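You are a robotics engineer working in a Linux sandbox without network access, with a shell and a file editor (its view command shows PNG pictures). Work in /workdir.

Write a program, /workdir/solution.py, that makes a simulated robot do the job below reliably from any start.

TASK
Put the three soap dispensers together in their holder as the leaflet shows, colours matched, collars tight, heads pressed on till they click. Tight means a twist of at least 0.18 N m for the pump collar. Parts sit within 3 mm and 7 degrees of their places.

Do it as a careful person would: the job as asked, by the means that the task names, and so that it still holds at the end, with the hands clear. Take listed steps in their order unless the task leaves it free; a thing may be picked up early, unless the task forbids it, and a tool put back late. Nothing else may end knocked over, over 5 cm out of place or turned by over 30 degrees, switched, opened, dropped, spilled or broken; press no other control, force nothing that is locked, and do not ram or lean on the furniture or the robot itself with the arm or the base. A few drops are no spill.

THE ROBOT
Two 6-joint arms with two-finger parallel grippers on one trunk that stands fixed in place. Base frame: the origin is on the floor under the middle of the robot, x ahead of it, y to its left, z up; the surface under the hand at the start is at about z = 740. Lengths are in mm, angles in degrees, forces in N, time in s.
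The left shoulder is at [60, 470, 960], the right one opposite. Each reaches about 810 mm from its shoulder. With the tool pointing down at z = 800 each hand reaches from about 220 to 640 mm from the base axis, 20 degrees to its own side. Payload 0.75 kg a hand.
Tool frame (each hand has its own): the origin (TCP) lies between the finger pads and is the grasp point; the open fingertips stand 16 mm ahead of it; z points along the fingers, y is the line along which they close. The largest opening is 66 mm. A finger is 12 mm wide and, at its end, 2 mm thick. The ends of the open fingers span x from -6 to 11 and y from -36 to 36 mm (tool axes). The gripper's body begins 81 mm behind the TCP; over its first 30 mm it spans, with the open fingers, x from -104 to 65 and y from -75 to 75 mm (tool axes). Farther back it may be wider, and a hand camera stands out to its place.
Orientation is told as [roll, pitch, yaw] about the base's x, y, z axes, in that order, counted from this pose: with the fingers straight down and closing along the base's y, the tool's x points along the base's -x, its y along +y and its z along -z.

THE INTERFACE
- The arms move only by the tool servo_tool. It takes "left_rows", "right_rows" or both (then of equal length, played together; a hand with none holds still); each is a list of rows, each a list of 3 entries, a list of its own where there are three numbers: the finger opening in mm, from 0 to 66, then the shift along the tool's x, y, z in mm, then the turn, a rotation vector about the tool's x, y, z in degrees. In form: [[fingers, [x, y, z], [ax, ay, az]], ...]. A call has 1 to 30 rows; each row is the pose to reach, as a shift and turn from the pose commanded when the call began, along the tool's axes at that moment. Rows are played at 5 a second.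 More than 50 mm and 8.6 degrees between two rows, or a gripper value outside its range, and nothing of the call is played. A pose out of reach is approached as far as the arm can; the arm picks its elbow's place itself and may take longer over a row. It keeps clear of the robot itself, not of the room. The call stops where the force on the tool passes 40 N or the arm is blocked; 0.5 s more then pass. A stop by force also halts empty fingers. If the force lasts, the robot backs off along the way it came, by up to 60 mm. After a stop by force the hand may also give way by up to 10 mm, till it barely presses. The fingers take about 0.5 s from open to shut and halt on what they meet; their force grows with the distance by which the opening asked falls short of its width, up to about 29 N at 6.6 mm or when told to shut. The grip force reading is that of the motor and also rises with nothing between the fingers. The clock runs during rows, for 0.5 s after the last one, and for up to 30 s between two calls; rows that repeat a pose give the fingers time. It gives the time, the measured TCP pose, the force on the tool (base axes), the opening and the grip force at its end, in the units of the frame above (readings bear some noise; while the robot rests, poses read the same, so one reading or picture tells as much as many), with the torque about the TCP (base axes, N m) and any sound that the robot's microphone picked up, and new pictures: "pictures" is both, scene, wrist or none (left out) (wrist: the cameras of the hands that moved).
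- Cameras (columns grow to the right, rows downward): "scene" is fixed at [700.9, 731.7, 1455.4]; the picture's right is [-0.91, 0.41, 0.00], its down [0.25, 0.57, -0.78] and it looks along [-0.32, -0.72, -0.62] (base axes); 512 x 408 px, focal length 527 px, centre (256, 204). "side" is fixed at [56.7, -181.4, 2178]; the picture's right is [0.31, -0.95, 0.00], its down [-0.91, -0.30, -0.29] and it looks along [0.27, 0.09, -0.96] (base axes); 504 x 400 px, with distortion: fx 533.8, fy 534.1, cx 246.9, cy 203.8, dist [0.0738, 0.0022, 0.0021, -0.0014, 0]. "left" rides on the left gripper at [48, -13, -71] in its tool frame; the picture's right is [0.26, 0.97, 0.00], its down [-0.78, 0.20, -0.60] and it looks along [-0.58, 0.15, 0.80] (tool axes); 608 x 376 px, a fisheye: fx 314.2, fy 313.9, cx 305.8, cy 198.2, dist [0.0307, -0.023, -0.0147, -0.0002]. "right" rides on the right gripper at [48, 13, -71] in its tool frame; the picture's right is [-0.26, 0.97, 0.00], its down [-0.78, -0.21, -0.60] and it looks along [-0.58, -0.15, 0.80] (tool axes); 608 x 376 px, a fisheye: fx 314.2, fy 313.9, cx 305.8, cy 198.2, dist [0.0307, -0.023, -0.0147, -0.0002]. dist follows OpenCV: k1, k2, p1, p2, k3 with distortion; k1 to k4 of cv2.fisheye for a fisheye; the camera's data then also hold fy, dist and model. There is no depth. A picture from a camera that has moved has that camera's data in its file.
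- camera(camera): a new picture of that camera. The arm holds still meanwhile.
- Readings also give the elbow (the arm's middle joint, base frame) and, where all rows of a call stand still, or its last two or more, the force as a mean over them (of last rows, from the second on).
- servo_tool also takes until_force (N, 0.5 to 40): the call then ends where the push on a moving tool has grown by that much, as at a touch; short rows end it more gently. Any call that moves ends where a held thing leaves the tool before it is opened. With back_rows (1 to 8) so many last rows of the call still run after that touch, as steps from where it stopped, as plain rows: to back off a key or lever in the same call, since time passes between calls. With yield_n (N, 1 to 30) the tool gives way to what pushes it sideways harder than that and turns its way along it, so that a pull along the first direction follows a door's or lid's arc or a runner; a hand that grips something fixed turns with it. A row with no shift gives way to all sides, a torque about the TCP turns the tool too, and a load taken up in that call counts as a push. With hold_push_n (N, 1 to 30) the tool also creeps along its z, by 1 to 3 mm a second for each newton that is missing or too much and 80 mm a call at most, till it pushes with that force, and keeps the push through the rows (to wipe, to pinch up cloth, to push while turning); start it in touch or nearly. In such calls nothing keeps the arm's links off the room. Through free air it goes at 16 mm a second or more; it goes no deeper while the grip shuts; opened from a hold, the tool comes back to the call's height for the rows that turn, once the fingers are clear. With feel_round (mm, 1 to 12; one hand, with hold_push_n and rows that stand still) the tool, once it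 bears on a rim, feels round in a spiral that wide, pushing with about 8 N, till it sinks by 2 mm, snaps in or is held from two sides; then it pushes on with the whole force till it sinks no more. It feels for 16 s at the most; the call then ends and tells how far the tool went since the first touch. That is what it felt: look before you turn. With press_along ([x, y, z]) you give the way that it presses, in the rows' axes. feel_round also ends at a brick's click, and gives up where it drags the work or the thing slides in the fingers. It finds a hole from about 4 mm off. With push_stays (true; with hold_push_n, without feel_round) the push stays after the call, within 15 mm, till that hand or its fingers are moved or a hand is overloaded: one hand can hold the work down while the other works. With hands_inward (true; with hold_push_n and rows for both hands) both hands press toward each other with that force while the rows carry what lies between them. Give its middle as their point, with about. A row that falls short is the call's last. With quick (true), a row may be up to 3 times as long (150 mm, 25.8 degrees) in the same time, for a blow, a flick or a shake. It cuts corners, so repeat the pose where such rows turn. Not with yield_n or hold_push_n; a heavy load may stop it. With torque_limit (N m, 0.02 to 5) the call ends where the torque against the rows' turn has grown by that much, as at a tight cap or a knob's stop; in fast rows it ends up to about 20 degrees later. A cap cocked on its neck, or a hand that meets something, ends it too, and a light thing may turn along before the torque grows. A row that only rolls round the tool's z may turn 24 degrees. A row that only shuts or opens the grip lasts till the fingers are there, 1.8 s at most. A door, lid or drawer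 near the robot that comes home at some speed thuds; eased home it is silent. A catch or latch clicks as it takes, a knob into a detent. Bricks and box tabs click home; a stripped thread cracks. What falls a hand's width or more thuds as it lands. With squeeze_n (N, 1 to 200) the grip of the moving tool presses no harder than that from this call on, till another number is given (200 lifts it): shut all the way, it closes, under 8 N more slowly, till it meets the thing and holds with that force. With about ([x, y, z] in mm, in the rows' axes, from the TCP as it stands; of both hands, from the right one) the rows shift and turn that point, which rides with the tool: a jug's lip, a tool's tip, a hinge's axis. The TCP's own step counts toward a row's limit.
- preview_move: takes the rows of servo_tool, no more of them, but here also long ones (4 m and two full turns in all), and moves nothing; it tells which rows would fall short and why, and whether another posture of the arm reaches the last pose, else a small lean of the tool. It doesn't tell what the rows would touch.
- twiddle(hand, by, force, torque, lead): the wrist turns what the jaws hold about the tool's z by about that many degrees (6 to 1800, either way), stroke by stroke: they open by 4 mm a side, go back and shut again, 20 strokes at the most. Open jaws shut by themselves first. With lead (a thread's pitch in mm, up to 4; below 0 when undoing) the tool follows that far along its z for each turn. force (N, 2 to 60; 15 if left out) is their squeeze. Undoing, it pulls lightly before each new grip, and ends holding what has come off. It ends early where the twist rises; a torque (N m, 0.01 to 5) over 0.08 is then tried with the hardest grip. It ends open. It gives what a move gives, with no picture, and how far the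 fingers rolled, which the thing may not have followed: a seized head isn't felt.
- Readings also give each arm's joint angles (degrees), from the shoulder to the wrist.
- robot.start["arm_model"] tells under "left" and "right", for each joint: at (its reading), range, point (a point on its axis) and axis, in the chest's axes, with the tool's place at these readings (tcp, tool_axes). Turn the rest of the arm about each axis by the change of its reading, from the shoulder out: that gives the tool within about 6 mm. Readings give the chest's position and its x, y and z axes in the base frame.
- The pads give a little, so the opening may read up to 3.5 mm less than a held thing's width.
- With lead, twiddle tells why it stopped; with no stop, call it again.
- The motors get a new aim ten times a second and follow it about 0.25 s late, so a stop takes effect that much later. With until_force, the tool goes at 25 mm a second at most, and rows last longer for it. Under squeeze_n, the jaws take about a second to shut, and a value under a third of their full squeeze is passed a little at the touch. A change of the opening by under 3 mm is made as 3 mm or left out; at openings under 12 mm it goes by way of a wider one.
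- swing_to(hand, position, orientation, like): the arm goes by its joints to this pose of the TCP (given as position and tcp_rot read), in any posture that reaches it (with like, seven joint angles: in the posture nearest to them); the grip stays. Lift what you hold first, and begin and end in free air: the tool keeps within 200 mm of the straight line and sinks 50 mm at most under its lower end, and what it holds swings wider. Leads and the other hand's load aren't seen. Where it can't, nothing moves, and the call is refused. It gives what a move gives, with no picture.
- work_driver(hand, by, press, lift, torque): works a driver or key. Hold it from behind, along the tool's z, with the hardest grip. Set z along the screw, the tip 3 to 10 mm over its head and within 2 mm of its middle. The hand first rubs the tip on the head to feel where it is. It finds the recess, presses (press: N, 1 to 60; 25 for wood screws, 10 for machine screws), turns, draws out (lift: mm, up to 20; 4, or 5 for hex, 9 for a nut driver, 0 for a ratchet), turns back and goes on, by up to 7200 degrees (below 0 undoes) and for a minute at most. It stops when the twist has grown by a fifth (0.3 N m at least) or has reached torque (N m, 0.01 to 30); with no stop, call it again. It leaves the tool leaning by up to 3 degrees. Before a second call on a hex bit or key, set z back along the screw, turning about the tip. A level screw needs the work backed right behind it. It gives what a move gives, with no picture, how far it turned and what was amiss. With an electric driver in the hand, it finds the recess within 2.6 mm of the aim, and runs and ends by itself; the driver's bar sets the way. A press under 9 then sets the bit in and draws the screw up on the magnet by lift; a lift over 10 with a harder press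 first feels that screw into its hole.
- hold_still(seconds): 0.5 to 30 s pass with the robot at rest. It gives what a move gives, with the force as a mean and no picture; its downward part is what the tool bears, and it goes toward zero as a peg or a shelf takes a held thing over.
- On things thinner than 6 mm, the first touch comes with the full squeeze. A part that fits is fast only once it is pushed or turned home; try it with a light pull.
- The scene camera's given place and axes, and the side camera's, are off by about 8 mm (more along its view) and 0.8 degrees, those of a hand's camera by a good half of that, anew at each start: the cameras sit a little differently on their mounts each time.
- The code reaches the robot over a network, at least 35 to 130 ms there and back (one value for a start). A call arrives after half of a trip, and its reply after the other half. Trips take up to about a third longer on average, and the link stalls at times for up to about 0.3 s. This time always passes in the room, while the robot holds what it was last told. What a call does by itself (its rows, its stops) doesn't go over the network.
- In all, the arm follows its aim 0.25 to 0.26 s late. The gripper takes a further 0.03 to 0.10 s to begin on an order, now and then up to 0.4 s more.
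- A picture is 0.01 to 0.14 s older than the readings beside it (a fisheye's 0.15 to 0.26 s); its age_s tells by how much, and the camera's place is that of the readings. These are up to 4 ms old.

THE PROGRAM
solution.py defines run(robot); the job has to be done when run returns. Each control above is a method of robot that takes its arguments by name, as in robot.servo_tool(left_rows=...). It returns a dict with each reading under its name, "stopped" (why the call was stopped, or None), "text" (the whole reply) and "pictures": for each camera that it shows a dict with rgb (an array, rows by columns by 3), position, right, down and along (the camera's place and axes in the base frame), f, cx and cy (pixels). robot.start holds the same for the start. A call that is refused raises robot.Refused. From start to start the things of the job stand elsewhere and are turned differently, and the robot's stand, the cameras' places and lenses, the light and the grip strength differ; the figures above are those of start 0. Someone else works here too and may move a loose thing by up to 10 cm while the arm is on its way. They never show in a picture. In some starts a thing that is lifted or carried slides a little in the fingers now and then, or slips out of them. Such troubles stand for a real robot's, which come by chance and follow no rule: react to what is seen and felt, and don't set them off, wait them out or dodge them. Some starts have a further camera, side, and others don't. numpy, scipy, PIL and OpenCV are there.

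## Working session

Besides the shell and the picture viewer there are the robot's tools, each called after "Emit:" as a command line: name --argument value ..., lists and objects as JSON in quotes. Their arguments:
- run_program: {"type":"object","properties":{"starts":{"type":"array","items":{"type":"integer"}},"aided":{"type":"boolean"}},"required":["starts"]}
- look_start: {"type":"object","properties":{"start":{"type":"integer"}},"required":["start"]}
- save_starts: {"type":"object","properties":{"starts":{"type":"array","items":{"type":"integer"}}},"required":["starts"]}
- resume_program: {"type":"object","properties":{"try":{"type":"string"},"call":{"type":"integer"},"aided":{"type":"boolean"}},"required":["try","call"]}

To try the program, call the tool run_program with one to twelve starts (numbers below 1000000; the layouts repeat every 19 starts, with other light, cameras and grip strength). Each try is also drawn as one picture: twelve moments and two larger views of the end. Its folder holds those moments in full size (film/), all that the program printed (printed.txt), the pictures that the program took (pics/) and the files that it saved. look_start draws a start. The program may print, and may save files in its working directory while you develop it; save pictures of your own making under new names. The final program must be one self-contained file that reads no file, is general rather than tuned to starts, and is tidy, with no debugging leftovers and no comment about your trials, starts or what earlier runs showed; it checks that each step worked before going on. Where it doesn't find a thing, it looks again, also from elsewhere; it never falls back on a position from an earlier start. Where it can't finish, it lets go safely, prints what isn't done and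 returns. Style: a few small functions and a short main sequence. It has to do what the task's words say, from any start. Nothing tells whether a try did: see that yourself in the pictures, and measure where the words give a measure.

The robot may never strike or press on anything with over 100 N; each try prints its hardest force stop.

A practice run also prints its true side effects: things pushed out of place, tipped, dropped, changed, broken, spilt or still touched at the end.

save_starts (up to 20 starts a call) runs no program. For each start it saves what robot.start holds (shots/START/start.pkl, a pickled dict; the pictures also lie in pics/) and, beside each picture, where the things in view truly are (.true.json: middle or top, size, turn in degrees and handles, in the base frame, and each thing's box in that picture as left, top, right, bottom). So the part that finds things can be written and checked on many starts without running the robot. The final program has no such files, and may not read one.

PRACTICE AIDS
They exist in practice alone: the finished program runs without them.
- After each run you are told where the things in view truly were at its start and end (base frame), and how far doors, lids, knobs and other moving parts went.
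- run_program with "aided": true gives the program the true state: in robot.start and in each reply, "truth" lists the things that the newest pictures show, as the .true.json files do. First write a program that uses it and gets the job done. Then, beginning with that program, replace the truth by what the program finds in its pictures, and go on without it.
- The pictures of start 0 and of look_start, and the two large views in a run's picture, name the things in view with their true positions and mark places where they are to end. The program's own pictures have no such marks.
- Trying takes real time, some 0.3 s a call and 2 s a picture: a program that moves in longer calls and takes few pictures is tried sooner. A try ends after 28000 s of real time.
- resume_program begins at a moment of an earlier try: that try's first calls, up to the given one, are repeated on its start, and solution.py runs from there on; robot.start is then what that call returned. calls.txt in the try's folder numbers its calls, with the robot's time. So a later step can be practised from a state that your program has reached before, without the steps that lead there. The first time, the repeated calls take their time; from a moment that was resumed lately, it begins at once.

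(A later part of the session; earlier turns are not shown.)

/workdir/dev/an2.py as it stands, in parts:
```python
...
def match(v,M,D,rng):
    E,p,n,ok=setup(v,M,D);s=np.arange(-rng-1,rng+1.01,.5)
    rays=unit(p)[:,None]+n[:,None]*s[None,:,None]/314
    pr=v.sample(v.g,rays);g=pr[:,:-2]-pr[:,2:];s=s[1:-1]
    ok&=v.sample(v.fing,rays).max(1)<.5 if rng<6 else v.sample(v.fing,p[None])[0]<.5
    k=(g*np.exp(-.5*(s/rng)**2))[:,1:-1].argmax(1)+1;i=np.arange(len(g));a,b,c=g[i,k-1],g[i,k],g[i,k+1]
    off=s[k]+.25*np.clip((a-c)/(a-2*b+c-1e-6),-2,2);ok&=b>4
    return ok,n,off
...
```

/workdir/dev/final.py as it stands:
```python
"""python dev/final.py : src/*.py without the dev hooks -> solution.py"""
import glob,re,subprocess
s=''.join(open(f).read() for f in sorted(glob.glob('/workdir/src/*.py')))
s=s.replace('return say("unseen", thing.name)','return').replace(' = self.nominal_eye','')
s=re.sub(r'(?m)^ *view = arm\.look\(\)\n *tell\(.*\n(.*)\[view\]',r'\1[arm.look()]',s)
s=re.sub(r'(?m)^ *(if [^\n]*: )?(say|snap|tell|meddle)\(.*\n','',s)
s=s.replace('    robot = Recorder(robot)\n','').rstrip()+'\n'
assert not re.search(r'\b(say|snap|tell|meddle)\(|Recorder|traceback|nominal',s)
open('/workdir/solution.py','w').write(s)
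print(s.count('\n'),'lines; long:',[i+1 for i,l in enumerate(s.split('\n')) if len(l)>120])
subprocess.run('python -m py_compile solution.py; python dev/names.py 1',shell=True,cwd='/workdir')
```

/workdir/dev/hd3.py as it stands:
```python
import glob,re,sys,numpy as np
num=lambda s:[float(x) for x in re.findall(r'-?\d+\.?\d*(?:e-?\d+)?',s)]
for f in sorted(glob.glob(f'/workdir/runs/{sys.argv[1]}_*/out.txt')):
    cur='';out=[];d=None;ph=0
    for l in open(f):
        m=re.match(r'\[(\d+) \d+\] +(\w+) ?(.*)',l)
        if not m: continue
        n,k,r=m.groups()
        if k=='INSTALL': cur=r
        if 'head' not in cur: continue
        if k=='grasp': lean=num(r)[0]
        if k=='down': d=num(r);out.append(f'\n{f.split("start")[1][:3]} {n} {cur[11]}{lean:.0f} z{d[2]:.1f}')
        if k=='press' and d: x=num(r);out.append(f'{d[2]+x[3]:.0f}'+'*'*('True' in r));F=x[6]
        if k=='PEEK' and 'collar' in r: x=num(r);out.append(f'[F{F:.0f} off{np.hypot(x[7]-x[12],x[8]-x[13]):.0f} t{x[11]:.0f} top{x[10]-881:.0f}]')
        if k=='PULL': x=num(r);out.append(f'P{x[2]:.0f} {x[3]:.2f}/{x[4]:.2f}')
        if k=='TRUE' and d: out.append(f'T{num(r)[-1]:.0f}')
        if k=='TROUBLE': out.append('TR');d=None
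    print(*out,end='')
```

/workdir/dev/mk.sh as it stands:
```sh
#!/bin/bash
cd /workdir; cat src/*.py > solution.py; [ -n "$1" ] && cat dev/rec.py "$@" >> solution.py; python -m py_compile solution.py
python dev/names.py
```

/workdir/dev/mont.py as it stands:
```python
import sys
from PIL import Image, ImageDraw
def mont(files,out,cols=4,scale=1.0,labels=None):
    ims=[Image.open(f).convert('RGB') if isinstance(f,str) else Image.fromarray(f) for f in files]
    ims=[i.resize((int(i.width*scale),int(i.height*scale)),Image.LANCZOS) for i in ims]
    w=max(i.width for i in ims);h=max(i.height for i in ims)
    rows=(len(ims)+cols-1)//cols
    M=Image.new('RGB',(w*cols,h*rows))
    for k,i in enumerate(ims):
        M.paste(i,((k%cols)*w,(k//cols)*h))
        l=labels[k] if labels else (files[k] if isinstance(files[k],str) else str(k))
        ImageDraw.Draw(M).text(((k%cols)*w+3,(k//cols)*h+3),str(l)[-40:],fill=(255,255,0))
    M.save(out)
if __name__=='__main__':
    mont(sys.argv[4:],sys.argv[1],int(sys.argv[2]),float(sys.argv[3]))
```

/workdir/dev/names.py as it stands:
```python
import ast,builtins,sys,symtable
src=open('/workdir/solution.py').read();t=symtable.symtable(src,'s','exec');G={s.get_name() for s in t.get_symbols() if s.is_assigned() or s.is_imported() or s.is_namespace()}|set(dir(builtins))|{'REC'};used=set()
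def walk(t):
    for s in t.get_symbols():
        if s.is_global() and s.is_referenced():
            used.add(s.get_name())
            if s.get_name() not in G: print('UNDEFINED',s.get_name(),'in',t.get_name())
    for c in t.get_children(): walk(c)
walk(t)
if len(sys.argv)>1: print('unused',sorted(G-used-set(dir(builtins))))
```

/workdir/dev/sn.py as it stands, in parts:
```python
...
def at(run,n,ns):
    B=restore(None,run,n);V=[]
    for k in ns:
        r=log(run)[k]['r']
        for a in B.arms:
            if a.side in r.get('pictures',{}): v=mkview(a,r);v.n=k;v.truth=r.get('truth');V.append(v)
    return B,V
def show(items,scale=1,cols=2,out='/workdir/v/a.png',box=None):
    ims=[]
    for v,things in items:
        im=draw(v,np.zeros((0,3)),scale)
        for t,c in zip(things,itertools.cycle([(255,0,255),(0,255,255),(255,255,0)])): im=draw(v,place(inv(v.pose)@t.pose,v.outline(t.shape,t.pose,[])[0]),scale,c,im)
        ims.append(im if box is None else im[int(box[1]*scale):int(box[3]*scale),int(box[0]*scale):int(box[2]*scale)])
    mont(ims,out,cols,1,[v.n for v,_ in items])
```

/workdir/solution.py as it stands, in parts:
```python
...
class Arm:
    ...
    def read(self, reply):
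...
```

Emit:
run_program --starts '[220,223,2,9,13,16]' --aided true

```text
start 220: the program ran to its end; ended at 2341 s after 1487 calls; force stops 0; side effects: none; picture: runs/042_start220/film.png
truly, at the start (base frame, mm): cream holder middle [509.0, 85.0, 757.0], turned -112.0 degrees; orange bottle middle [426.0, 293.0, 785.0], turned -143.0 degrees; pump insert middle [466.0, -143.0, 803.0], turned 106.0 degrees; orange name plate middle [298.0, 131.0, 761.0], turned -99.0 degrees; green bottle middle [507.0, 383.0, 785.0], turned 62.0 degrees; pump insert middle [479.0, -186.0, 803.0], turned 106.0 degrees; green name plate middle [319.0, 261.0, 761.0], turned -99.0 degrees; blue bottle middle [298.0, 455.0, 785.0], turned -12.0 degrees; pump insert middle [491.0, -230.0, 803.0], turned 106.0 degrees; blue name plate middle [308.0, 196.0, 761.0], turned -99.0 degrees; pump collar middle [347.0, -274.0, 748.0], turned -29.0 degrees; orange pump head middle [278.0, -259.0, 749.0], turned -154.0 degrees; pump collar middle [271.0, -161.0, 748.0], turned 21.0 degrees; green pump head middle [369.0, -177.0, 749.0], turned -123.0 degrees; pump collar middle [577.0, -169.0, 748.0], turned 28.0 degrees; blue pump head middle [690.0, -285.0, 749.0], turned 24.0 degrees
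truly, at the end (base frame, mm): cream holder middle [367.0, -12.0, 757.0], turned -112.0 degrees; orange bottle middle [410.0, 58.0, 795.0], turned -112.0 degrees; pump insert middle [380.0, -17.0, 821.0], turned 91.0 degrees; orange name plate middle [361.0, 76.0, 767.0], turned -111.0 degrees; green bottle middle [380.0, -17.0, 795.0], turned 67.0 degrees; pump insert middle [410.0, 58.0, 821.0], turned 119.0 degrees; green name plate middle [331.0, 3.0, 767.0], turned 69.0 degrees; blue bottle middle [351.0, -92.0, 795.0], turned 159.0 degrees; pump insert middle [351.0, -92.0, 821.0], turned 131.0 degrees; blue name plate middle [302.0, -72.0, 767.0], turned 69.0 degrees; pump collar middle [351.0, -92.0, 837.0], turned -9.0 degrees; orange pump head middle [400.0, 62.0, 871.0], turned -111.0 degrees; pump collar middle [380.0, -17.0, 837.0], turned -11.0 degrees; green pump head middle [369.0, -13.0, 871.0], turned -111.0 degrees; pump collar middle [410.0, 58.0, 837.0], turned -46.0 degrees; blue pump head middle [341.0, -88.0, 872.0], turned -112.0 degrees
Trouble: the name plate (green) is not seen in the fingers.
Not done: nothing

start 223: the program ran to its end; ended at 2396 s after 1526 calls; force stops 0; side effects: none; picture: runs/042_start223/film.png
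truly, at the start (base frame, mm): cream holder middle [482.0, 20.0, 757.0], turned -85.0 degrees; orange bottle middle [614.0, 79.0, 785.0], turned -146.0 degrees; pump insert middle [479.0, -163.0, 803.0], turned 100.0 degrees; orange name plate middle [471.0, 261.0, 761.0], turned -98.0 degrees; green bottle middle [703.0, 360.0, 785.0], turned 110.0 degrees; pump insert middle [486.0, -208.0, 803.0], turned 100.0 degrees; green name plate middle [489.0, 392.0, 761.0], turned -98.0 degrees; blue bottle middle [617.0, -9.0, 785.0], turned -4.0 degrees; pump insert middle [494.0, -252.0, 803.0], turned 100.0 degrees; blue name plate middle [480.0, 327.0, 761.0], turned -98.0 degrees; pump collar middle [588.0, -276.0, 748.0], turned 46.0 degrees; orange pump head middle [311.0, -363.0, 749.0], turned 4.0 degrees; pump collar middle [384.0, -170.0, 748.0], turned 119.0 degrees; green pump head middle [593.0, -107.0, 749.0], turned -126.0 degrees; pump collar middle [613.0, -344.0, 748.0], turned -63.0 degrees; blue pump head middle [339.0, -26.0, 749.0], turned -124.0 degrees
truly, at the end (base frame, mm): cream holder middle [363.0, -43.0, 757.0], turned -90.0 degrees; orange bottle middle [377.0, 37.0, 795.0], turned -180.0 degrees; pump insert middle [377.0, -44.0, 821.0], turned 133.0 degrees; orange name plate middle [326.0, 38.0, 767.0], turned -90.0 degrees; green bottle middle [377.0, -43.0, 795.0], turned 0.0 degrees; pump insert middle [377.0, 37.0, 821.0], turned 139.0 degrees; green name plate middle [326.0, -43.0, 767.0], turned -90.0 degrees; blue bottle middle [378.0, -122.0, 795.0], turned -90.0 degrees; pump insert middle [379.0, -122.0, 821.0], turned -166.0 degrees; blue name plate middle [326.0, -122.0, 767.0], turned -90.0 degrees; pump collar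 middle [377.0, -43.0, 837.0], turned 70.0 degrees; orange pump head middle [366.0, 37.0, 871.0], turned -90.0 degrees; pump collar middle [377.0, 37.0, 837.0], turned 89.0 degrees; green pump head middle [366.0, -43.0, 872.0], turned -91.0 degrees; pump collar middle [378.0, -122.0, 837.0], turned 24.0 degrees; blue pump head middle [368.0, -123.0, 872.0], turned -89.0 degrees
Trouble: the bottle (orange) is not where it should be.
Not done: nothing

start 2: the program ran to its end; ended at 2032 s after 1325 calls; force stops 0; side effects: none; picture: runs/042_start2/film.png
truly, at the start (base frame, mm): cream holder middle [410.0, -69.0, 757.0], turned -92.0 degrees; orange bottle middle [583.0, 168.0, 785.0], turned -177.0 degrees; pump insert middle [533.0, -282.0, 803.0], turned 57.0 degrees; orange name plate middle [357.0, 178.0, 761.0], turned -108.0 degrees; green bottle middle [458.0, 412.0, 785.0], turned -123.0 degrees; pump insert middle [509.0, -320.0, 803.0], turned 57.0 degrees; green name plate middle [398.0, 303.0, 761.0], turned -108.0 degrees; blue bottle middle [487.0, 275.0, 785.0], turned 163.0 degrees; pump insert middle [484.0, -358.0, 803.0], turned 57.0 degrees; blue name plate middle [377.0, 240.0, 761.0], turned -108.0 degrees; pump collar middle [307.0, -366.0, 748.0], turned 36.0 degrees; orange pump head middle [270.0, -169.0, 749.0], turned -139.0 degrees; pump collar middle [519.0, -114.0, 748.0], turned -68.0 degrees; green pump head middle [327.0, -239.0, 749.0], turned 159.0 degrees; pump collar middle [392.0, -332.0, 748.0], turned 155.0 degrees; blue pump head middle [304.0, -38.0, 749.0], turned 22.0 degrees
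truly, at the end (base frame, mm): cream holder middle [373.0, -44.0, 757.0], turned -80.0 degrees; orange bottle middle [374.0, 37.0, 795.0], turned 99.0 degrees; pump insert middle [387.0, -40.0, 821.0], turned 95.0 degrees; orange name plate middle [322.0, 29.0, 767.0], turned 100.0 degrees; green bottle middle [387.0, -41.0, 795.0], turned -170.0 degrees; pump insert middle [400.0, -120.0, 821.0], turned 109.0 degrees; green name plate middle [336.0, -50.0, 767.0], turned -80.0 degrees; blue bottle middle [400.0, -120.0, 795.0], turned -170.0 degrees; pump insert middle [373.0, 37.0, 821.0], turned 102.0 degrees; blue name plate middle [349.0, -128.0, 767.0], turned 100.0 degrees; pump collar middle [400.0, -120.0, 837.0], turned 40.0 degrees; orange pump head middle [362.0, 35.0, 872.0], turned -79.0 degrees; pump collar middle [374.0, 37.0, 837.0], turned -69.0 degrees; green pump head middle [376.0, -42.0, 871.0], turned -80.0 degrees; pump collar middle [387.0, -41.0, 837.0], turned -106.0 degrees; blue pump head middle [389.0, -121.0, 872.0], turned -81.0 degrees
Trouble: the holder is not where it should be.
Not done: nothing

start 9: the program ran to its end; ended at 2033 s after 1305 calls; force stops 0; side effects: none; picture: runs/042_start9/film.png
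truly, at the start (base frame, mm): cream holder middle [454.0, -17.0, 757.0], turned -88.0 degrees; orange bottle middle [553.0, 316.0, 785.0], turned -133.0 degrees; pump insert middle [507.0, -205.0, 803.0], turned 75.0 degrees; orange name plate middle [289.0, 244.0, 761.0], turned -110.0 degrees; green bottle middle [512.0, 457.0, 785.0], turned 142.0 degrees; pump insert middle [495.0, -249.0, 803.0], turned 75.0 degrees; green name plate middle [335.0, 368.0, 761.0], turned -110.0 degrees; blue bottle middle [615.0, 138.0, 785.0], turned -14.0 degrees; pump insert middle [483.0, -292.0, 803.0], turned 75.0 degrees; blue name plate middle [312.0, 306.0, 761.0], turned -110.0 degrees; pump collar middle [381.0, 161.0, 748.0], turned -5.0 degrees; orange pump head middle [347.0, 23.0, 749.0], turned 116.0 degrees; pump collar middle [569.0, -75.0, 748.0], turned -50.0 degrees; green pump head middle [322.0, 108.0, 749.0], turned 146.0 degrees; pump collar middle [339.0, -111.0, 748.0], turned 65.0 degrees; blue pump head middle [332.0, -359.0, 749.0], turned 104.0 degrees
truly, at the end (base frame, mm): cream holder middle [368.0, -42.0, 757.0], turned -79.0 degrees; orange bottle middle [366.0, 39.0, 795.0], turned -169.0 degrees; pump insert middle [365.0, 39.0, 821.0], turned 105.0 degrees; orange name plate middle [316.0, 30.0, 767.0], turned 101.0 degrees; green bottle middle [382.0, -38.0, 795.0], turned 101.0 degrees; pump insert middle [382.0, -38.0, 821.0], turned 97.0 degrees; green name plate middle [331.0, -49.0, 767.0], turned -79.0 degrees; blue bottle middle [397.0, -117.0, 795.0], turned -79.0 degrees; pump insert middle [397.0, -116.0, 821.0], turned 86.0 degrees; blue name plate middle [346.0, -127.0, 767.0], turned 101.0 degrees; pump collar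 middle [366.0, 39.0, 837.0], turned -10.0 degrees; orange pump head middle [355.0, 37.0, 872.0], turned -78.0 degrees; pump collar middle [397.0, -117.0, 837.0], turned -54.0 degrees; green pump head middle [371.0, -40.0, 872.0], turned -79.0 degrees; pump collar middle [382.0, -38.0, 837.0], turned 75.0 degrees; blue pump head middle [386.0, -118.0, 872.0], turned -78.0 degrees
Not done: nothing

start 13: the program ran to its end; ended at 2741 s after 1583 calls; force stops 0; side effects: none; picture: runs/042_start13/film.png
truly, at the start (base frame, mm): cream holder middle [356.0, -34.0, 757.0], turned 99.0 degrees; orange bottle middle [516.0, -15.0, 785.0], turned 120.0 degrees; pump insert middle [435.0, -257.0, 803.0], turned 82.0 degrees; orange name plate middle [392.0, 175.0, 761.0], turned -92.0 degrees; green bottle middle [561.0, 295.0, 785.0], turned 128.0 degrees; pump insert middle [428.0, -302.0, 803.0], turned 82.0 degrees; green name plate middle [398.0, 307.0, 761.0], turned -92.0 degrees; blue bottle middle [497.0, 125.0, 785.0], turned 49.0 degrees; pump insert middle [422.0, -346.0, 803.0], turned 82.0 degrees; blue name plate middle [395.0, 241.0, 761.0], turned -92.0 degrees; pump collar middle [603.0, -81.0, 748.0], turned -118.0 degrees; orange pump head middle [590.0, -436.0, 749.0], turned -8.0 degrees; pump collar middle [336.0, -409.0, 748.0], turned -173.0 degrees; green pump head middle [542.0, -376.0, 749.0], turned 65.0 degrees; pump collar middle [586.0, -241.0, 748.0], turned -110.0 degrees; blue pump head middle [522.0, -115.0, 749.0], turned 74.0 degrees
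truly, at the end (base frame, mm): cream holder middle [377.0, -38.0, 757.0], turned -78.0 degrees; orange bottle middle [375.0, 43.0, 795.0], turned -169.0 degrees; pump insert middle [407.0, -114.0, 821.0], turned 82.0 degrees; orange name plate middle [324.0, 33.0, 767.0], turned 101.0 degrees; green bottle middle [391.0, -36.0, 795.0], turned 102.0 degrees; pump insert middle [375.0, 43.0, 821.0], turned 125.0 degrees; green name plate middle [340.0, -46.0, 767.0], turned 102.0 degrees; blue bottle middle [406.0, -114.0, 795.0], turned 12.0 degrees; pump insert middle [391.0, -36.0, 821.0], turned 129.0 degrees; blue name plate middle [356.0, -124.0, 767.0], turned -79.0 degrees; pump collar middle [406.0, -114.0, 837.0], turned -145.0 degrees; orange pump head middle [364.0, 40.0, 872.0], turned -78.0 degrees; pump collar middle [375.0, 43.0, 837.0], turned 174.0 degrees; green pump head middle [380.0, -38.0, 871.0], turned -79.0 degrees; pump collar middle [391.0, -36.0, 837.0], turned -91.0 degrees; blue pump head middle [392.0, -114.0, 867.0], turned -91.0 degrees
Trouble: the pump head (blue) is not where it should be.
The pump head (blue) is not found.
Not done: pump head (blue)

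start 16: the program ran to its end; ended at 1864 s after 1223 calls; force stops 0; side effects: none; picture: runs/042_start16/film.png
truly, at the start (base frame, mm): cream holder middle [464.0, -107.0, 757.0], turned -15.0 degrees; orange bottle middle [578.0, 92.0, 785.0], turned 118.0 degrees; pump insert middle [490.0, -335.0, 803.0], turned 103.0 degrees; orange name plate middle [412.0, 92.0, 761.0], turned -84.0 degrees; green bottle middle [504.0, 201.0, 785.0], turned -46.0 degrees; pump insert middle [500.0, -379.0, 803.0], turned 103.0 degrees; green name plate middle [398.0, 223.0, 761.0], turned -84.0 degrees; blue bottle middle [479.0, 79.0, 785.0], turned -92.0 degrees; pump insert middle [509.0, -423.0, 803.0], turned 103.0 degrees; blue name plate middle [405.0, 157.0, 761.0], turned -84.0 degrees; pump collar middle [295.0, -247.0, 748.0], turned -178.0 degrees; orange pump head middle [379.0, -334.0, 749.0], turned 84.0 degrees; pump collar middle [293.0, -34.0, 748.0], turned -110.0 degrees; green pump head middle [362.0, -253.0, 749.0], turned -6.0 degrees; pump collar middle [448.0, -579.0, 748.0], turned -48.0 degrees; blue pump head middle [418.0, -248.0, 749.0], turned -88.0 degrees
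truly, at the end (base frame, mm): cream holder middle [382.0, -126.0, 757.0], turned -1.0 degrees; orange bottle middle [302.0, -111.0, 795.0], turned 91.0 degrees; pump insert middle [302.0, -111.0, 821.0], turned 143.0 degrees; orange name plate middle [302.0, -162.0, 767.0], turned -1.0 degrees; green bottle middle [382.0, -111.0, 795.0], turned -90.0 degrees; pump insert middle [462.0, -113.0, 821.0], turned 132.0 degrees; green name plate middle [382.0, -163.0, 767.0], turned 179.0 degrees; blue bottle middle [461.0, -113.0, 795.0], turned -91.0 degrees; pump insert middle [382.0, -112.0, 821.0], turned 142.0 degrees; blue name plate middle [462.0, -164.0, 767.0], turned 179.0 degrees; pump collar middle [382.0, -111.0, 837.0], turned 179.0 degrees; orange pump head middle [302.0, -122.0, 872.0], turned -1.0 degrees; pump collar middle [302.0, -111.0, 837.0], turned -54.0 degrees; green pump head middle [382.0, -123.0, 871.0], turned -2.0 degrees; pump collar middle [461.0, -113.0, 837.0], turned 8.0 degrees; blue pump head middle [461.0, -124.0, 872.0], turned 0.0 degrees
Not done: nothing
```

```bash
cd /workdir; python dev/hd3.py 042; echo; grep -h TROUBLE runs/042_*/out.txt; cat dev/o.sh dev/r.sh dev/pp.py dev/pq.py
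```

```text
13/ 979 o0 z10.7 11 11 [F14 off4 t2 top11] P19 0.95/0.44 
13/ 1000 o0 z11.0 11 11 [F14 off2 t3 top12] P19 0.91/0.36 
13/ 1022 o0 z10.4 10 10 [F13 off3 t3 top11] P20 0.85/0.44 
13/ 1047 o0 z6.2 6 5 6 6 5 2* T3 
13/ 1091 g0 z10.6 10 10 [F13 off4 t0 top10] P20 1.00/0.37 
13/ 1116 g0 z10.7 8 7 [F8 off0 t1 top6] P17 0.48/1.00 10 10 9 5* T0 
13/ 1173 b30 z10.0 10 10 [F14 off4 t1 top10] P20 0.96/0.12 
13/ 1196 b30 z9.8 9 6 8 7 6 5 5 3 -5 -17 -17 -17 T45 TR
16/ 715 o0 z9.7 10 10 [F12 off4 t1 top10] P20 0.95/0.53 
16/ 736 o0 z9.7 10 10 [F15 off3 t1 top11] P19 1.00/0.65 
16/ 758 o0 z9.7 10 10 [F16 off3 t1 top11] P20 1.00/0.60 
16/ 784 o0 z5.2 5 5 5 5 4 4 2 -0* T2 
16/ 829 g0 z10.2 10 10 [F14 off3 t1 top11] P19 0.90/0.47 
16/ 850 g0 z10.3 10 10 [F15 off3 t1 top11] P19 1.00/0.45 
16/ 875 g0 z5.8 6 5 6 6 5 4 1* T0 
16/ 920 b30 z10.3 10 10 [F13 off6 t3 top12] P19 0.85/0.14 
16/ 948 b30 z8.0 7 6 8 8 7 6 3* T2
2/o 859 o0 z9.7 10 10 [F13 off4 t2 top11] P20 0.98/0.38 
2/o 888 o0 z7.6 6 5 7 7 6 6 2* T2 
2/o 931 g0 z10.5 10 10 [F14 off3 t0 top10] P20 0.92/0.19 
2/o 958 g0 z10.8 11 10 [F12 off4 t0 top10] P22 0.84/0.05 
2/o 980 g0 z10.3 10 10 [F10 off4 t0 top10] P20 0.89/0.34 
2/o 1012 g0 z6.4 6 5 6 6 6 2* T1 
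2/o 1056 b0 z10.8 11 11 [F13 off4 t1 top11] P21 0.89/0.34 
2/o 1079 b0 z11.0 11 11 [F13 off3 t1 top10] P22 0.95/0.32 
2/o 1103 b0 z9.6 8 8 [F10 off2 t1 top8] P19 0.15/0.97 9 9 8 8 6 3* T1
220 885 o30 z9.1 9 9 [F14 off3 t1 top10] P15 1.00/0.25 
220 910 o30 z9.1 9 9 [F13 off2 t1 top10] P19 1.00/0.17 
220 932 o30 z9.4 9 9 [F15 off4 t1 top10] P18 1.00/0.21 
220 959 o30 z7.4 5 4 7 7 7 6 2* T0 
220 1003 g0 z10.4 10 10 [F12 off3 t0 top10] P18 0.85/0.42 
220 1025 g0 z10.1 10 10 [F15 off4 t1 top10] P18 1.00/0.16 
220 1048 g0 z8.4 8 6 8 8 8 7 1* T1 T1 
220 1134 b30 z9.5 10 10 [F16 off4 t1 top10] P19 0.93/0.11 
220 1157 b30 z9.4 9 9 [F14 off3 t1 top10] P21 1.00/0.17 
220 1179 b30 z9.7 10 10 [F12 off3 t0 top10] P19 0.92/0.10 
220 1203 b30 z5.7 5 5 6 5 5 4 1* T1
223 1023 o0 z10.1 10 10 [F12 off3 t1 top10] P18 0.85/0.15 
223 1045 o0 z9.9 10 10 [F12 off3 t1 top10] P18 0.93/0.39 
223 1071 o0 z9.8 10 10 [F12 off3 t0 top10] P20 0.90/0.44 
223 1102 o0 z5.2 5 4 5 5 5 1* T1 
223 1173 g0 z9.0 9 9 [F11 off5 t2 top11] P19 0.96/0.53 
223 1198 g0 z8.6 9 9 [F12 off4 t2 top11] P19 0.92/0.70 
223 1227 g0 z4.8 4 4 5 4 4 -0* T2 
223 1274 b40 z10.5 10 10 [F14 off5 t4 top12] P14 0.98/0.25 
223 1297 b40 z10.4 10 10 [F14 off5 t2 top11] P19 0.93/0.12 
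223 1325 b40 z9.2 6 6 9 9 8 8 4* T1
9/o 823 o0 z8.7 9 9 [F13 off3 t1 top10] P18 0.89/0.33 
9/o 851 o0 z5.9 4 4 6 5 4 1* T3 
9/o 920 g1 z10.9 11 11 [F12 off4 t1 top10] P19 0.96/0.70 
9/o 941 g1 z11.0 11 11 [F13 off3 t0 top10] P18 1.00/0.39 
9/o 966 g1 z10.8 11 10 [F13 off6 t13 top16] P20 0.93/0.34 
9/o 990 g1 z8.4 6 5 8 8 8 4* T2 
9/o 1032 b30 z10.6 10 10 [F13 off3 t1 top10] P20 0.95/0.13 
9/o 1056 b30 z10.7 10 10 [F13 off4 t1 top11] P20 0.95/0.15 
9/o 1078 b30 z10.6 11 11 [F14 off4 t1 top10] P21 0.95/0.09 
9/o 1105 b30 z8.2 5 5 8 7 4* T1
[1214 1904] TROUBLE the pump head (blue) is not where it should be 
[70 159] TROUBLE the holder is not where it should be 
[1274 1973] TROUBLE the name plate (green) is not seen in the fingers 
[158 304] TROUBLE the bottle (orange) is not where it should be 
#!/bin/bash
# compact view of out.txt
sed -E 's/([0-9]\.[0-9])[0-9]+( |\])/\1\2/g; s/ +/ /g; s/\[ /[/g; s/ \]/]/g; s/ \[\]//' /workdir/runs/$1/out.txt
#!/bin/bash
# dev/r.sh RUN from to [grep -v pattern]
/workdir/dev/o.sh $1 | awk -F'[][ ]' -v a=$2 -v b=$3 '$2>=a && $2<=b' | grep -v -e ' g ' -e glided -e "${4:-XXXX}" | cut -c1-140
"""python dev/pp.py RUN from to [cols] [scale] : montage of the program's pictures"""
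import sys,glob,re,numpy as np,cv2; sys.path.insert(0,'/workdir/dev')
from mont import mont
r,a,b=sys.argv[1],int(sys.argv[2]),int(sys.argv[3]);F=sorted((int(re.search(r'/(\d+)_\w+.png',f)[1]),f) for f in glob.glob(f'/workdir/runs/{r}/pics/*.png'))
F=[x for x in F if a<=x[0]<=b];print([n for n,_ in F])
if len(sys.argv)>4: mont([(255*(cv2.imread(f)[...,::-1]/255)**.75).astype(np.uint8) for _,f in F],'/workdir/v/a.png',int(sys.argv[4]),float(sys.argv[5]),[n for n,_ in F])
"""python dev/pq.py cols scale RUN n n n RUN n n.. : montage of chosen pictures"""
import sys,glob,re,numpy as np,cv2; sys.path.insert(0,'/workdir/dev')
from mont import mont
F=[]
for a in sys.argv[3:]:
    if '_' in a: r=a
    else: F.append((r[-3:]+' '+a,[f for f in glob.glob(f'/workdir/runs/{r}/pics/{int(a):03d}_*.png')][0]))
mont([(255*(cv2.imread(f)[...,::-1]/255)**.75).astype(np.uint8) for _,f in F],'/workdir/v/a.png',int(sys.argv[1]),float(sys.argv[2]),[n for n,_ in F])
```

```bash
cd /workdir && python dev/final.py && cp solution.py dev/final_043.py && rm -rf dev/src_043 && cp -r src dev/src_043 && wc solution.py && awk 'length>120' solution.py | head; grep -n -E "say\(|tell\(|snap\(|Recorder|open\(|truth" solution.py; dev/r.sh 042_start220 1255 1300 | head -30
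```

```text
unused ['KNUCKLE', 'REC', 'WEDGE', '_', 'run']
1637 lines; long: []
 1637  9539 75670 solution.py
1122:def slots_open(bench, holder):
1246:    best, least = None, min(here, np.mean(around)) + BARRED * (not slots_open(bench, start))
1252:            if total < least and not slots_open(bench, goal @ shift(y=-10)):
1540:        if reached < planned + 4 and slots_open(bench, bench.holder.pose):
[1257 1935] TRUE orange name plate [-79.3 -38.5 27.] [750.0, 784.0] 1.0 0
[1257 1935] track name plate (orange) 0 0 0 0.9 0.98
[1257 1935] recheck name plate (orange) [-0.2 -1.2 0.2 0. -0. 0.8]
[1257 1935] INSTALL name plate (green)
[1260 1946] track name plate (green) 0 0 0 0.9 0.98
[1260 1946] recheck name plate (green) [-0.1 0.8 0.2 -0. 0. -0.9]
[1268 1956] grasp left 29.9 [-1.3 -0.4 1. 0.2 -0.2 0.5] 42.8
[1274 1973] TROUBLE the name plate (green) is not seen in the fingers 
[1276 1980] grip [0.8 0.1 2. -0.3 -0.4 -0.5] 1.0
[1287 1992] set [0. -1.9 0.4] 0
[1291 1998] track name plate (green) 0 0 0 0.9 0.99
[1291 1998] recheck name plate (green) [0.8 2. 0.3 -0.1 -0. -0.4]
```

```bash
cd /workdir && python dev/pp.py 042_start220 1268 1277 3 0.8; dev/r.sh 042_start220 1300 1420 | grep -E "INSTALL|grip|grasp|down" | head
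```

```text
[]
[1335 2110] INSTALL name plate (blue)
[1345 2133] grasp left 25.0 [-0.3 -0.2 -0.6 0.4 -0.1 0.5] 42.8
[1351 2149] grip [0.1 0.2 0.1 -0.2 0.2 -0.5] 0.81
[1362 2162] down [0.2 -3.4 11.6] [-1.1 4.2 7.7]
[1366 2168] grip [0. -0.1 -0. -0.2 -0.1 -0.] 0.8
[1378 2182] down [1.4 -0.7 12.2] [-2.7 8. 6.7]
[1382 2188] grip [-0. -0. 0. -0.1 0.1 -0.1] 0.8
[1401 2210] down [1.3 0.1 0.8] [-3.3 9.7 10.1]
[1405 2215] INSTALL name plate (green)
[1416 2234] grasp left 24.6 [-0.1 0.8 1.5 -0. -0.1 0.3] 42.8Traceback (most recent call last):
  File "/workdir/dev/pp.py", line 6, in <module>
    if len(sys.argv)>4: mont([(255*(cv2.imread(f)[...,::-1]/255)**.75).astype(np.uint8) for _,f in F],'/workdir/v/a.png',int(sys.argv[4]),float(sys.argv[5]),[n for n,_ in F])
                        ~~~~^^^^^^^^^^^^^^^^^^^^^^^^^^^^^^^^^^^^^^^^^^^^^^^^^^^^^^^^^^^^^^^^^^^^^^^^^^^^^^^^^^^^^^^^^^^^^^^^^^^^^^^^^^^^^^^^^^^^^^^^^^^^^^^^^^^^^^^^^^^^^^^^^^
  File "/workdir/dev/mont.py", line 6, in mont
    w=max(i.width for i in ims);h=max(i.height for i in ims)
ValueError: max() iterable argument is empty
```

View /workdir/v/a.png

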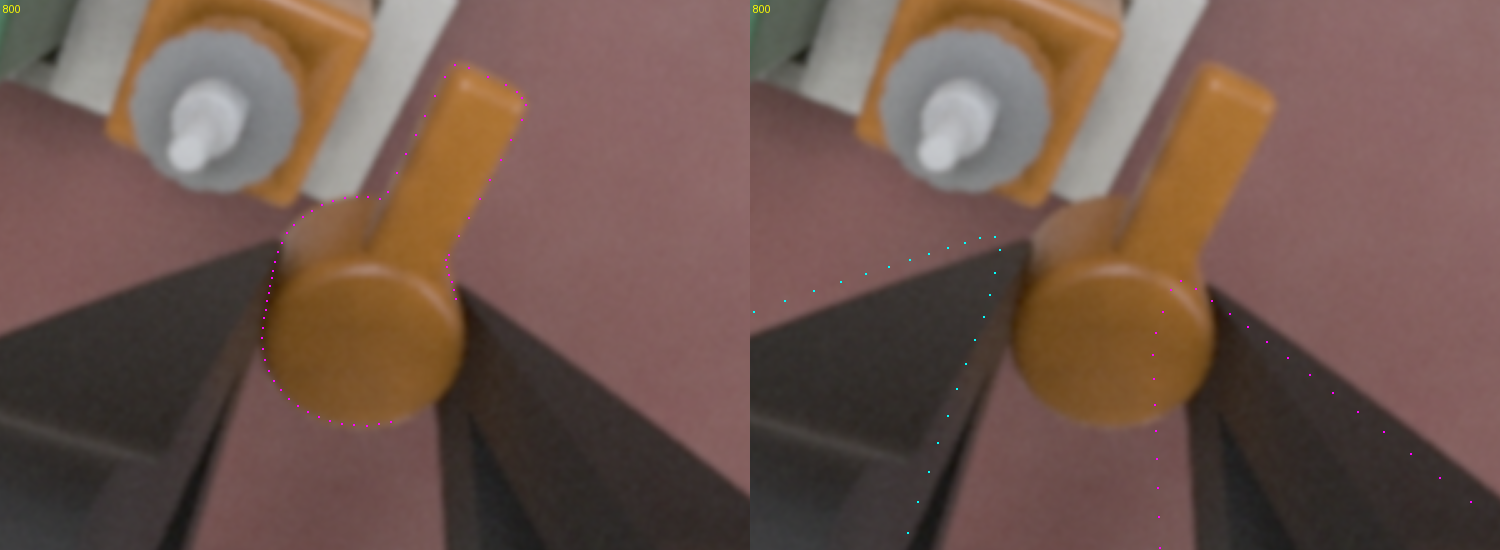

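```bash
cd /workdir && ls runs/042_start220 runs/042_start220/pics | head -30; ls runs/042_start220/pics | wc -l; cat dev/sn.py dev/rec.py; df -h /workdir | tail -1
```

```text
runs/042_start220:
calls.txt
film
film.png
log.pkl
log00649.pkl
log01324.pkl
out.txt
pics
printed.txt
snap1005.pkl
snap1027.pkl
snap1077.pkl
snap109.pkl
snap1136.pkl
snap1159.pkl
snap1181.pkl
snap1216.pkl
snap1257.pkl
snap1335.pkl
snap1405.pkl
snap1479.pkl
snap1481.pkl
snap1484.pkl
snap154.pkl
snap265.pkl
snap307.pkl
snap365.pkl
snap417.pkl
snap465.pkl
386
"""exec: snapshot helpers. B,V=at(run,snap,[calls]) gives the bench at the snapshot and views at these calls"""
exec(open('/workdir/dev/dv.py').read())
exec(open('/workdir/dev/rec.py').read())
REC=NS(n=0,clock=0);np.set_printoptions(precision=2,suppress=True,linewidth=200)
say=lambda *a:0
@functools.lru_cache(2)
def log(run): return {l['n']:l for l in load('/workdir/runs/'+run) if l['name']!='note'}
def snaps(run): return sorted(int(f.split('snap')[-1][:-4]) for f in glob.glob(f'/workdir/runs/{run}/snap*.pkl'))
def at(run,n,ns):
    B=restore(None,run,n);V=[]
    for k in ns:
        r=log(run)[k]['r']
        for a in B.arms:
            if a.side in r.get('pictures',{}): v=mkview(a,r);v.n=k;v.truth=r.get('truth');V.append(v)
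    return B,V
def show(items,scale=1,cols=2,out='/workdir/v/a.png',box=None):
    ims=[]
    for v,things in items:
        im=draw(v,np.zeros((0,3)),scale)
        for t,c in zip(things,itertools.cycle([(255,0,255),(0,255,255),(255,255,0)])): im=draw(v,place(inv(v.pose)@t.pose,v.outline(t.shape,t.pose,[])[0]),scale,c,im)
        ims.append(im if box is None else im[int(box[1]*scale):int(box[3]*scale),int(box[0]*scale):int(box[2]*scale)])
    mont(ims,out,cols,1,[v.n for v,_ in items])
import pickle as _pickle
class Recorder:
    def __init__(s,robot):
        s._r=robot; s.start=robot.start; s.Refused=robot.Refused; s._f=open('log.pkl','wb'); s.n=0; s.truth=[]; s._dump('start',{},robot.start); global REC; REC=s
    def _dump(s,name,kw,r):
        if s._f.tell()>30e6: s._f=open(f'log{s.n:05d}.pkl','wb')
        _pickle.dump(dict(n=s.n,name=name,kw=kw,r={k:(v if k!='pictures' else {c:{a:(b if a!='rgb' else cv2.imencode('.png',b)[1]) for a,b in p.items()} for c,p in v.items()}) for k,v in r.items()}),s._f); s._f.flush()
        s.truth=r.get('truth') or s.truth
        s.clock=r.get('clock',getattr(s,'__dict__').get('clock',0))
    def note(s,**kw): _pickle.dump(dict(n=s.n,name='note',**kw),s._f); s._f.flush()
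    def __getattr__(s,name):
        def call(**kw):
            s.n+=1; r=getattr(s._r,name)(**kw); s._dump(name,kw,r); s.last=r; return r
        return call
def say(*a):
    with open('out.txt','a') as f, np.printoptions(precision=1,suppress=True,linewidth=200): print(f'[{REC.n} {REC.clock:.0f}]',*[round(x,2) if isinstance(x,float) else x for x in a],file=f)
def snap(b):
    S=dict(arms=[{k:v for k,v in a.__dict__.items() if k not in('robot','load')} for a in b.arms],loads=[b.parts.index(a.load) if a.load else None for a in b.arms],holder=b.holder.pose,parts=[{k:v for k,v in p.__dict__.items() if k!='shape'} for p in b.parts],
        fix=[(f.pose,'RACK' if f.shape is RACK else 'STAND' if f.shape is STAND else f.shape.points) for f in b.fixtures.values()],
        rest={k:v for k,v in b.__dict__.items() if k not in('arms','holder','parts','fixtures','sightings',"given_up","in_work")})
    _pickle.dump(S,open(f'snap{REC.n}.pkl','wb'))
def restore(robot,run,n):
    S=_pickle.load(open(f'/workdir/runs/{run}/snap{n}.pkl','rb'));b=Bench.__new__(Bench);b.given_up=[];b.in_work=None;b.__dict__.update(S['rest']);b.arms=[]
    b.holder=Thing(HOLDER,S['holder'],'white','holder');b.parts=[Part(s,y) for s in SEATS for y in POCKETS]
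    for d,l in zip(S['arms'],S['loads']):
        a=Arm.__new__(Arm);a.__dict__.update(d);a.robot,a.load=robot,None if l is None else b.parts[l];b.arms.append(a)
    for p,d in zip(b.parts,S["parts"]): p.__dict__.update(d)
    b.fixtures=[Thing(globals()[x] if isinstance(x,str) else Shape(x,spacing=25),pose) for pose,x in S['fix']];b.fixtures={f.shape:f for f in b.fixtures}
    REC.n=n
    return b
def tell(bench,part):
    T=[t for t in REC.truth if part.name.split(' (')[0] in t['name']];H=[t for t in REC.truth if 'holder' in t['name']]
    if T and H:
        t=min(T,key=lambda t:norm(t['centre']-part.middle));h=shift(*H[0]['centre'][:2],740)@turn('z',H[0]['yaw'])
        say('TRUE',t['name'],place(inv(h),t['centre']),t['foot_top_z'],wrap(t['yaw']-H[0]['yaw']),t['tilt'])

def _safe(f):
    def g(*a):
        try: f(*a)
        except Exception as e: say('HOOK',repr(e))
    return g
snap,tell=_safe(snap),_safe(tell)
/dev/vda        252G   13G   69G  16% /
```

```bash
cd /workdir && cat > /tmp/a.py <<'E'
exec(open('/workdir/dev/sn.py').read())
B,V=at('042_start220',1257,list(range(1269,1277))+list(range(1346,1352))+list(range(1417,1424)))
print([v.n for v in V])
show([(v,[]) for v in V[:6]],0.8,3)
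E
dev/mk.sh /dev/null >/dev/null; python /tmp/a.py; cp dev/final_043.py solution.py; dev/r.sh 042_start220 1416 1490 | cut -c1-110 | head -40
```

```text
[1272, 1274, 1276, 1349, 1351, 1419, 1421]
[1416 2234] grasp left 24.6 [-0.1 0.8 1.5 -0. -0.1 0.3] 42.8
[1421 2245] grip [-0.2 0. 0.8 0.1 -0.2 -0.4] 0.75
[1421 2245] track holder 0 0 0 0.9 0.96
[1421 2245] recheck holder [-0.2 0.3 -0.2 -0. -0.1 -0.]
[1433 2259] rim [0.5 -0.8 12.6]
[1436 2262] down [0.7 -1.1 10.5] [-4.1 5.1 10.9]
[1440 2268] grip [-0.1 0.1 0.1 0.2 0.7 0.1] 0.74
[1440 2268] track holder 0 0 0 0.9 0.96
[1440 2268] recheck holder [0.2 0.1 -0.1 -0. -0.1 -0.]
[1448 2278] rim [-0.1 -0.1 13.8]
[1451 2281] down [-0.1 -0.9 10.5] [-4. 4.7 10.6]
[1455 2287] grip [0.1 -0. -0.2 0.1 1.2 0.2] 0.77
[1455 2287] track holder 0 0 0 0.9 0.97
[1455 2287] recheck holder [-0.1 -0.1 0. -0. -0.1 0.]
[1465 2299] rim [-0.3 0.2 14.3]
[1475 2309] down [1.7 -0.6 0.2] [-2.2 4.2 10.5]
[1479 2315] TRUE green name plate [-0.4 -39. 27.] [750.0, 784.0] -179.0 0
[1479 2315] track name plate (green) 0 0 0 1.0 1.0
[1479 2315] recheck name plate (green) [0.4 -1. 0.1 0. -0. 1.2]
[1479 2315] INSTALL pump head (orange)
[1481 2320] track pump head (orange) 0 0 0 0.9 0.95
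[1481 2320] recheck pump head (orange) [1.9 -2. -0.2 0. 0. -0.1]
[1481 2320] skew 0.3 -0.78
[1481 2320] INSTALL pump head (green)
[1484 2332] track pump head (green) 0 0 0 0.9 0.95
[1484 2332] recheck pump head (green) [1.9 -1.9 -0.3 0. 0. 0.1]
[1484 2332] skew 0.4 -0.41
[1484 2332] INSTALL pump head (blue)
[1486 2335] track pump head (blue) 0 0 0 0.8 0.94
[1486 2335] recheck pump head (blue) [1.7 -2.1 -0.6 0. 0. 0.7]
[1486 2335] skew -0.6 -0.15
```

View /workdir/v/a.png

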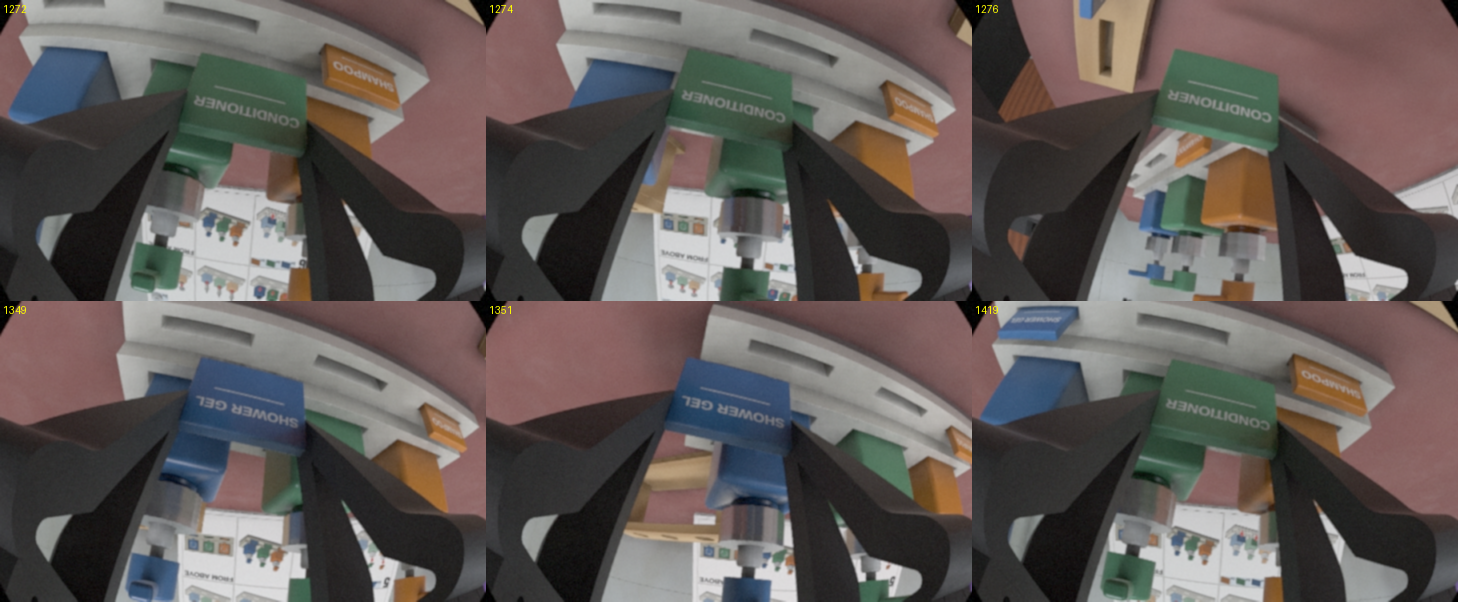

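```bash
cd /workdir && cat > /tmp/b.py <<'E'
import glob,re,numpy as np,collections
S=collections.defaultdict(list);D=collections.defaultdict(list)
for f in sorted(glob.glob('/workdir/runs/0[2-4]*/out.txt')):
    if int(f.split('/')[3][:3])<26: continue
    cur='';last=None;n=0
    for l in open(f):
        m=re.match(r'\[(\d+) \d+\] +(\w+) ?(.*)',l)
        if not m: continue
        c,k,r=m.groups()
        if k=='INSTALL':
            if cur and n: D[cur].append(n)
            cur=r.split(' (')[0];n=0
        if k=='grip': last=float(r.split()[-1])
        if k=='down': n+=1
        if k=='rim' and last: S[cur].append(last);last=None
        if k=='TROUBLE' and 'not seen' in r: print(f.split('/')[3],l.strip())
for k,v in S.items(): print(k,len(v),np.sort(v)[:10],np.median(v),np.bincount(D[k]))
E
python /tmp/b.py; cat src/g_find.py | sed -n 1,110p
```

```text
030_start114 [1068 1894] TROUBLE the collar (green) is not seen in the fingers
033_start110 [865 1362] TROUBLE the collar (green) is not seen in the fingers
042_start220 [1274 1973] TROUBLE the name plate (green) is not seen in the fingers
bottle 199 [0.65 0.68 0.68 0.69 0.7  0.72 0.74 0.76 0.76 0.77] 0.9 [  0 100  14  22   0   1]
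pump insert 137 [0.71 0.72 0.76 0.78 0.81 0.81 0.82 0.84 0.85 0.86] 0.93 [  0 137]
collar 137 [0.65 0.77 0.82 0.83 0.83 0.84 0.84 0.84 0.85 0.85] 0.91 [  0 137]
pump head 216 [0.7  0.72 0.73 0.73 0.75 0.75 0.75 0.76 0.76 0.76] 0.89 [ 0 98  9 12 16]
name plate 197 [0.64 0.66 0.67 0.67 0.68 0.69 0.69 0.69 0.69 0.69] 0.78 [  0 106   9  18   3   0   1]
 13 [0.78 0.8  0.82 0.82 0.83 0.83 0.83 0.83 0.83 0.84] 0.83 []
# ---------------------------------------------------------------- finding things

RESTING = (15, 15, 0.7, 0.3, 0.3, 15)  # how far a pose may be off, in shifts and turns
PERCHED = (8, 8, 8, 4, 4, 15)


def upright(shape, foot=0.0):
    return spun(shift(z=TABLE_Z + foot), 15, PERIODS[shape])


def grounded(shape, pose):
    return spun(raised(pose, -Thing(shape, pose).altitude), 15)


def lying(shape, tilt, spin):
    return grounded(shape, turn("y", tilt) @ turn("z", spin) @ shift(*-shape.middle))


def locate(thing, views, others, spread=RESTING, reaches=(14, 10, 6, 4, 2.5, 2.5)):
    return fit(thing, views, others, shift(*thing.middle), spread, reaches)


def track(thing, views, others):
    """The pose of a thing that may have shifted, turned, risen or tilted a little, or None if it is gone."""
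    swivels = thing.shape is HEAD and tumbles(thing.pose) != 1
    turns = sorted(range(-160, 181, 20), key=abs) if swivels else [0]
    best, (best_share, enough) = None, (0.68, 0.88) if swivels else (0.62, 0.62)
    for x, y, yaw in itertools.product((0, -7, 7), (0, -7, 7), turns):
        start = thing.at(shift(x, y) @ thing.pose @ turn("z", yaw))
        resting, share = locate(start, views, others)
        perched, perched_share = locate(start, views, others, PERCHED)
        if max(share, perched_share) > best_share:
            say("   track", thing.name, x, y, yaw, share, perched_share)
            best, best_share = perched if perched_share > share + 0.12 else resting, max(share, perched_share) + 0.06
        if best_share > enough:
            break
    return best


def search(thing, views, others, rests):
    """The pose of a thing that the pictures bear out best, or None, and how well they do."""
    ranked = sorted((guess for view in views for guess in guesses(thing, view, rests)), key=lambda item: item[0])
    free = (guess for guess in ranked if thing.at(guess[1]).gap(others, 0) > -2.5)
    best, best_share = None, 0.68
    for _, pose, view in itertools.islice(free, 60):
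        pose, share = locate(thing.at(pose), [view], others, reaches=(8, 5, 3, 2.5))
        if share > best_share and thing.at(pose).gap(others, 0) > -2.5:
            near = best_views(thing.at(pose), views, others)
            pose, _ = locate(thing.at(pose), near, others, reaches=(5, 3))
            share = np.mean([locate(thing.at(pose), [view], others, (0.7,) * 6, (3, 2.5))[1] for view in near] or [0])
            if share > best_share and len(near) > 1:
                best, best_share = pose, share
        if best_share > 0.93:
            break
    return best, best_share


def best_views(thing, views, others):
    """The pictures that show a thing best."""
    def worth(view):
        points = place(inv(view.pose) @ thing.pose, thing.shape.marks[::4, 0])
        shown = view.shows(points, others).mean() if view.frames(points).any() else 0
        return (shown > 0.3) * shown / norm(points[0])

    worths = np.array([worth(view) for view in views])
    return [views[k] for k in np.argsort(-worths)[:4] if worths[k] > 0]


def lettering_up(plate, views, others):
    """The pose of a lying name plate, or that turned top for bottom, whichever has the white lettering on top."""
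    def whiteness(pose):
        letters = np.linspace([[-14, 0, 22], [-14, 0, 25]], [[14, 0, 22], [14, 0, 25]])
        return sum(view.tones("white", place(inv(view.pose) @ pose, letters)).mean() for view in near)

    near = best_views(plate, views, others)[:2]
    return max(plate.pose, plate.overturned, key=whiteness)


def carrier(shape, things):
    """The rack or stand in which these things are lined up."""
    spots = np.array([thing.pose[:3, 3] for thing in things])
    along = np.linalg.svd(spots - spots.mean(0))[2][0]
    return Thing(shape, shift(*spots.mean(0)[:2], TABLE_Z) @ turn("z", heading(along)))
```

```bash
cd /workdir && cmp solution.py dev/final_043.py && echo same
```

```text
same
```

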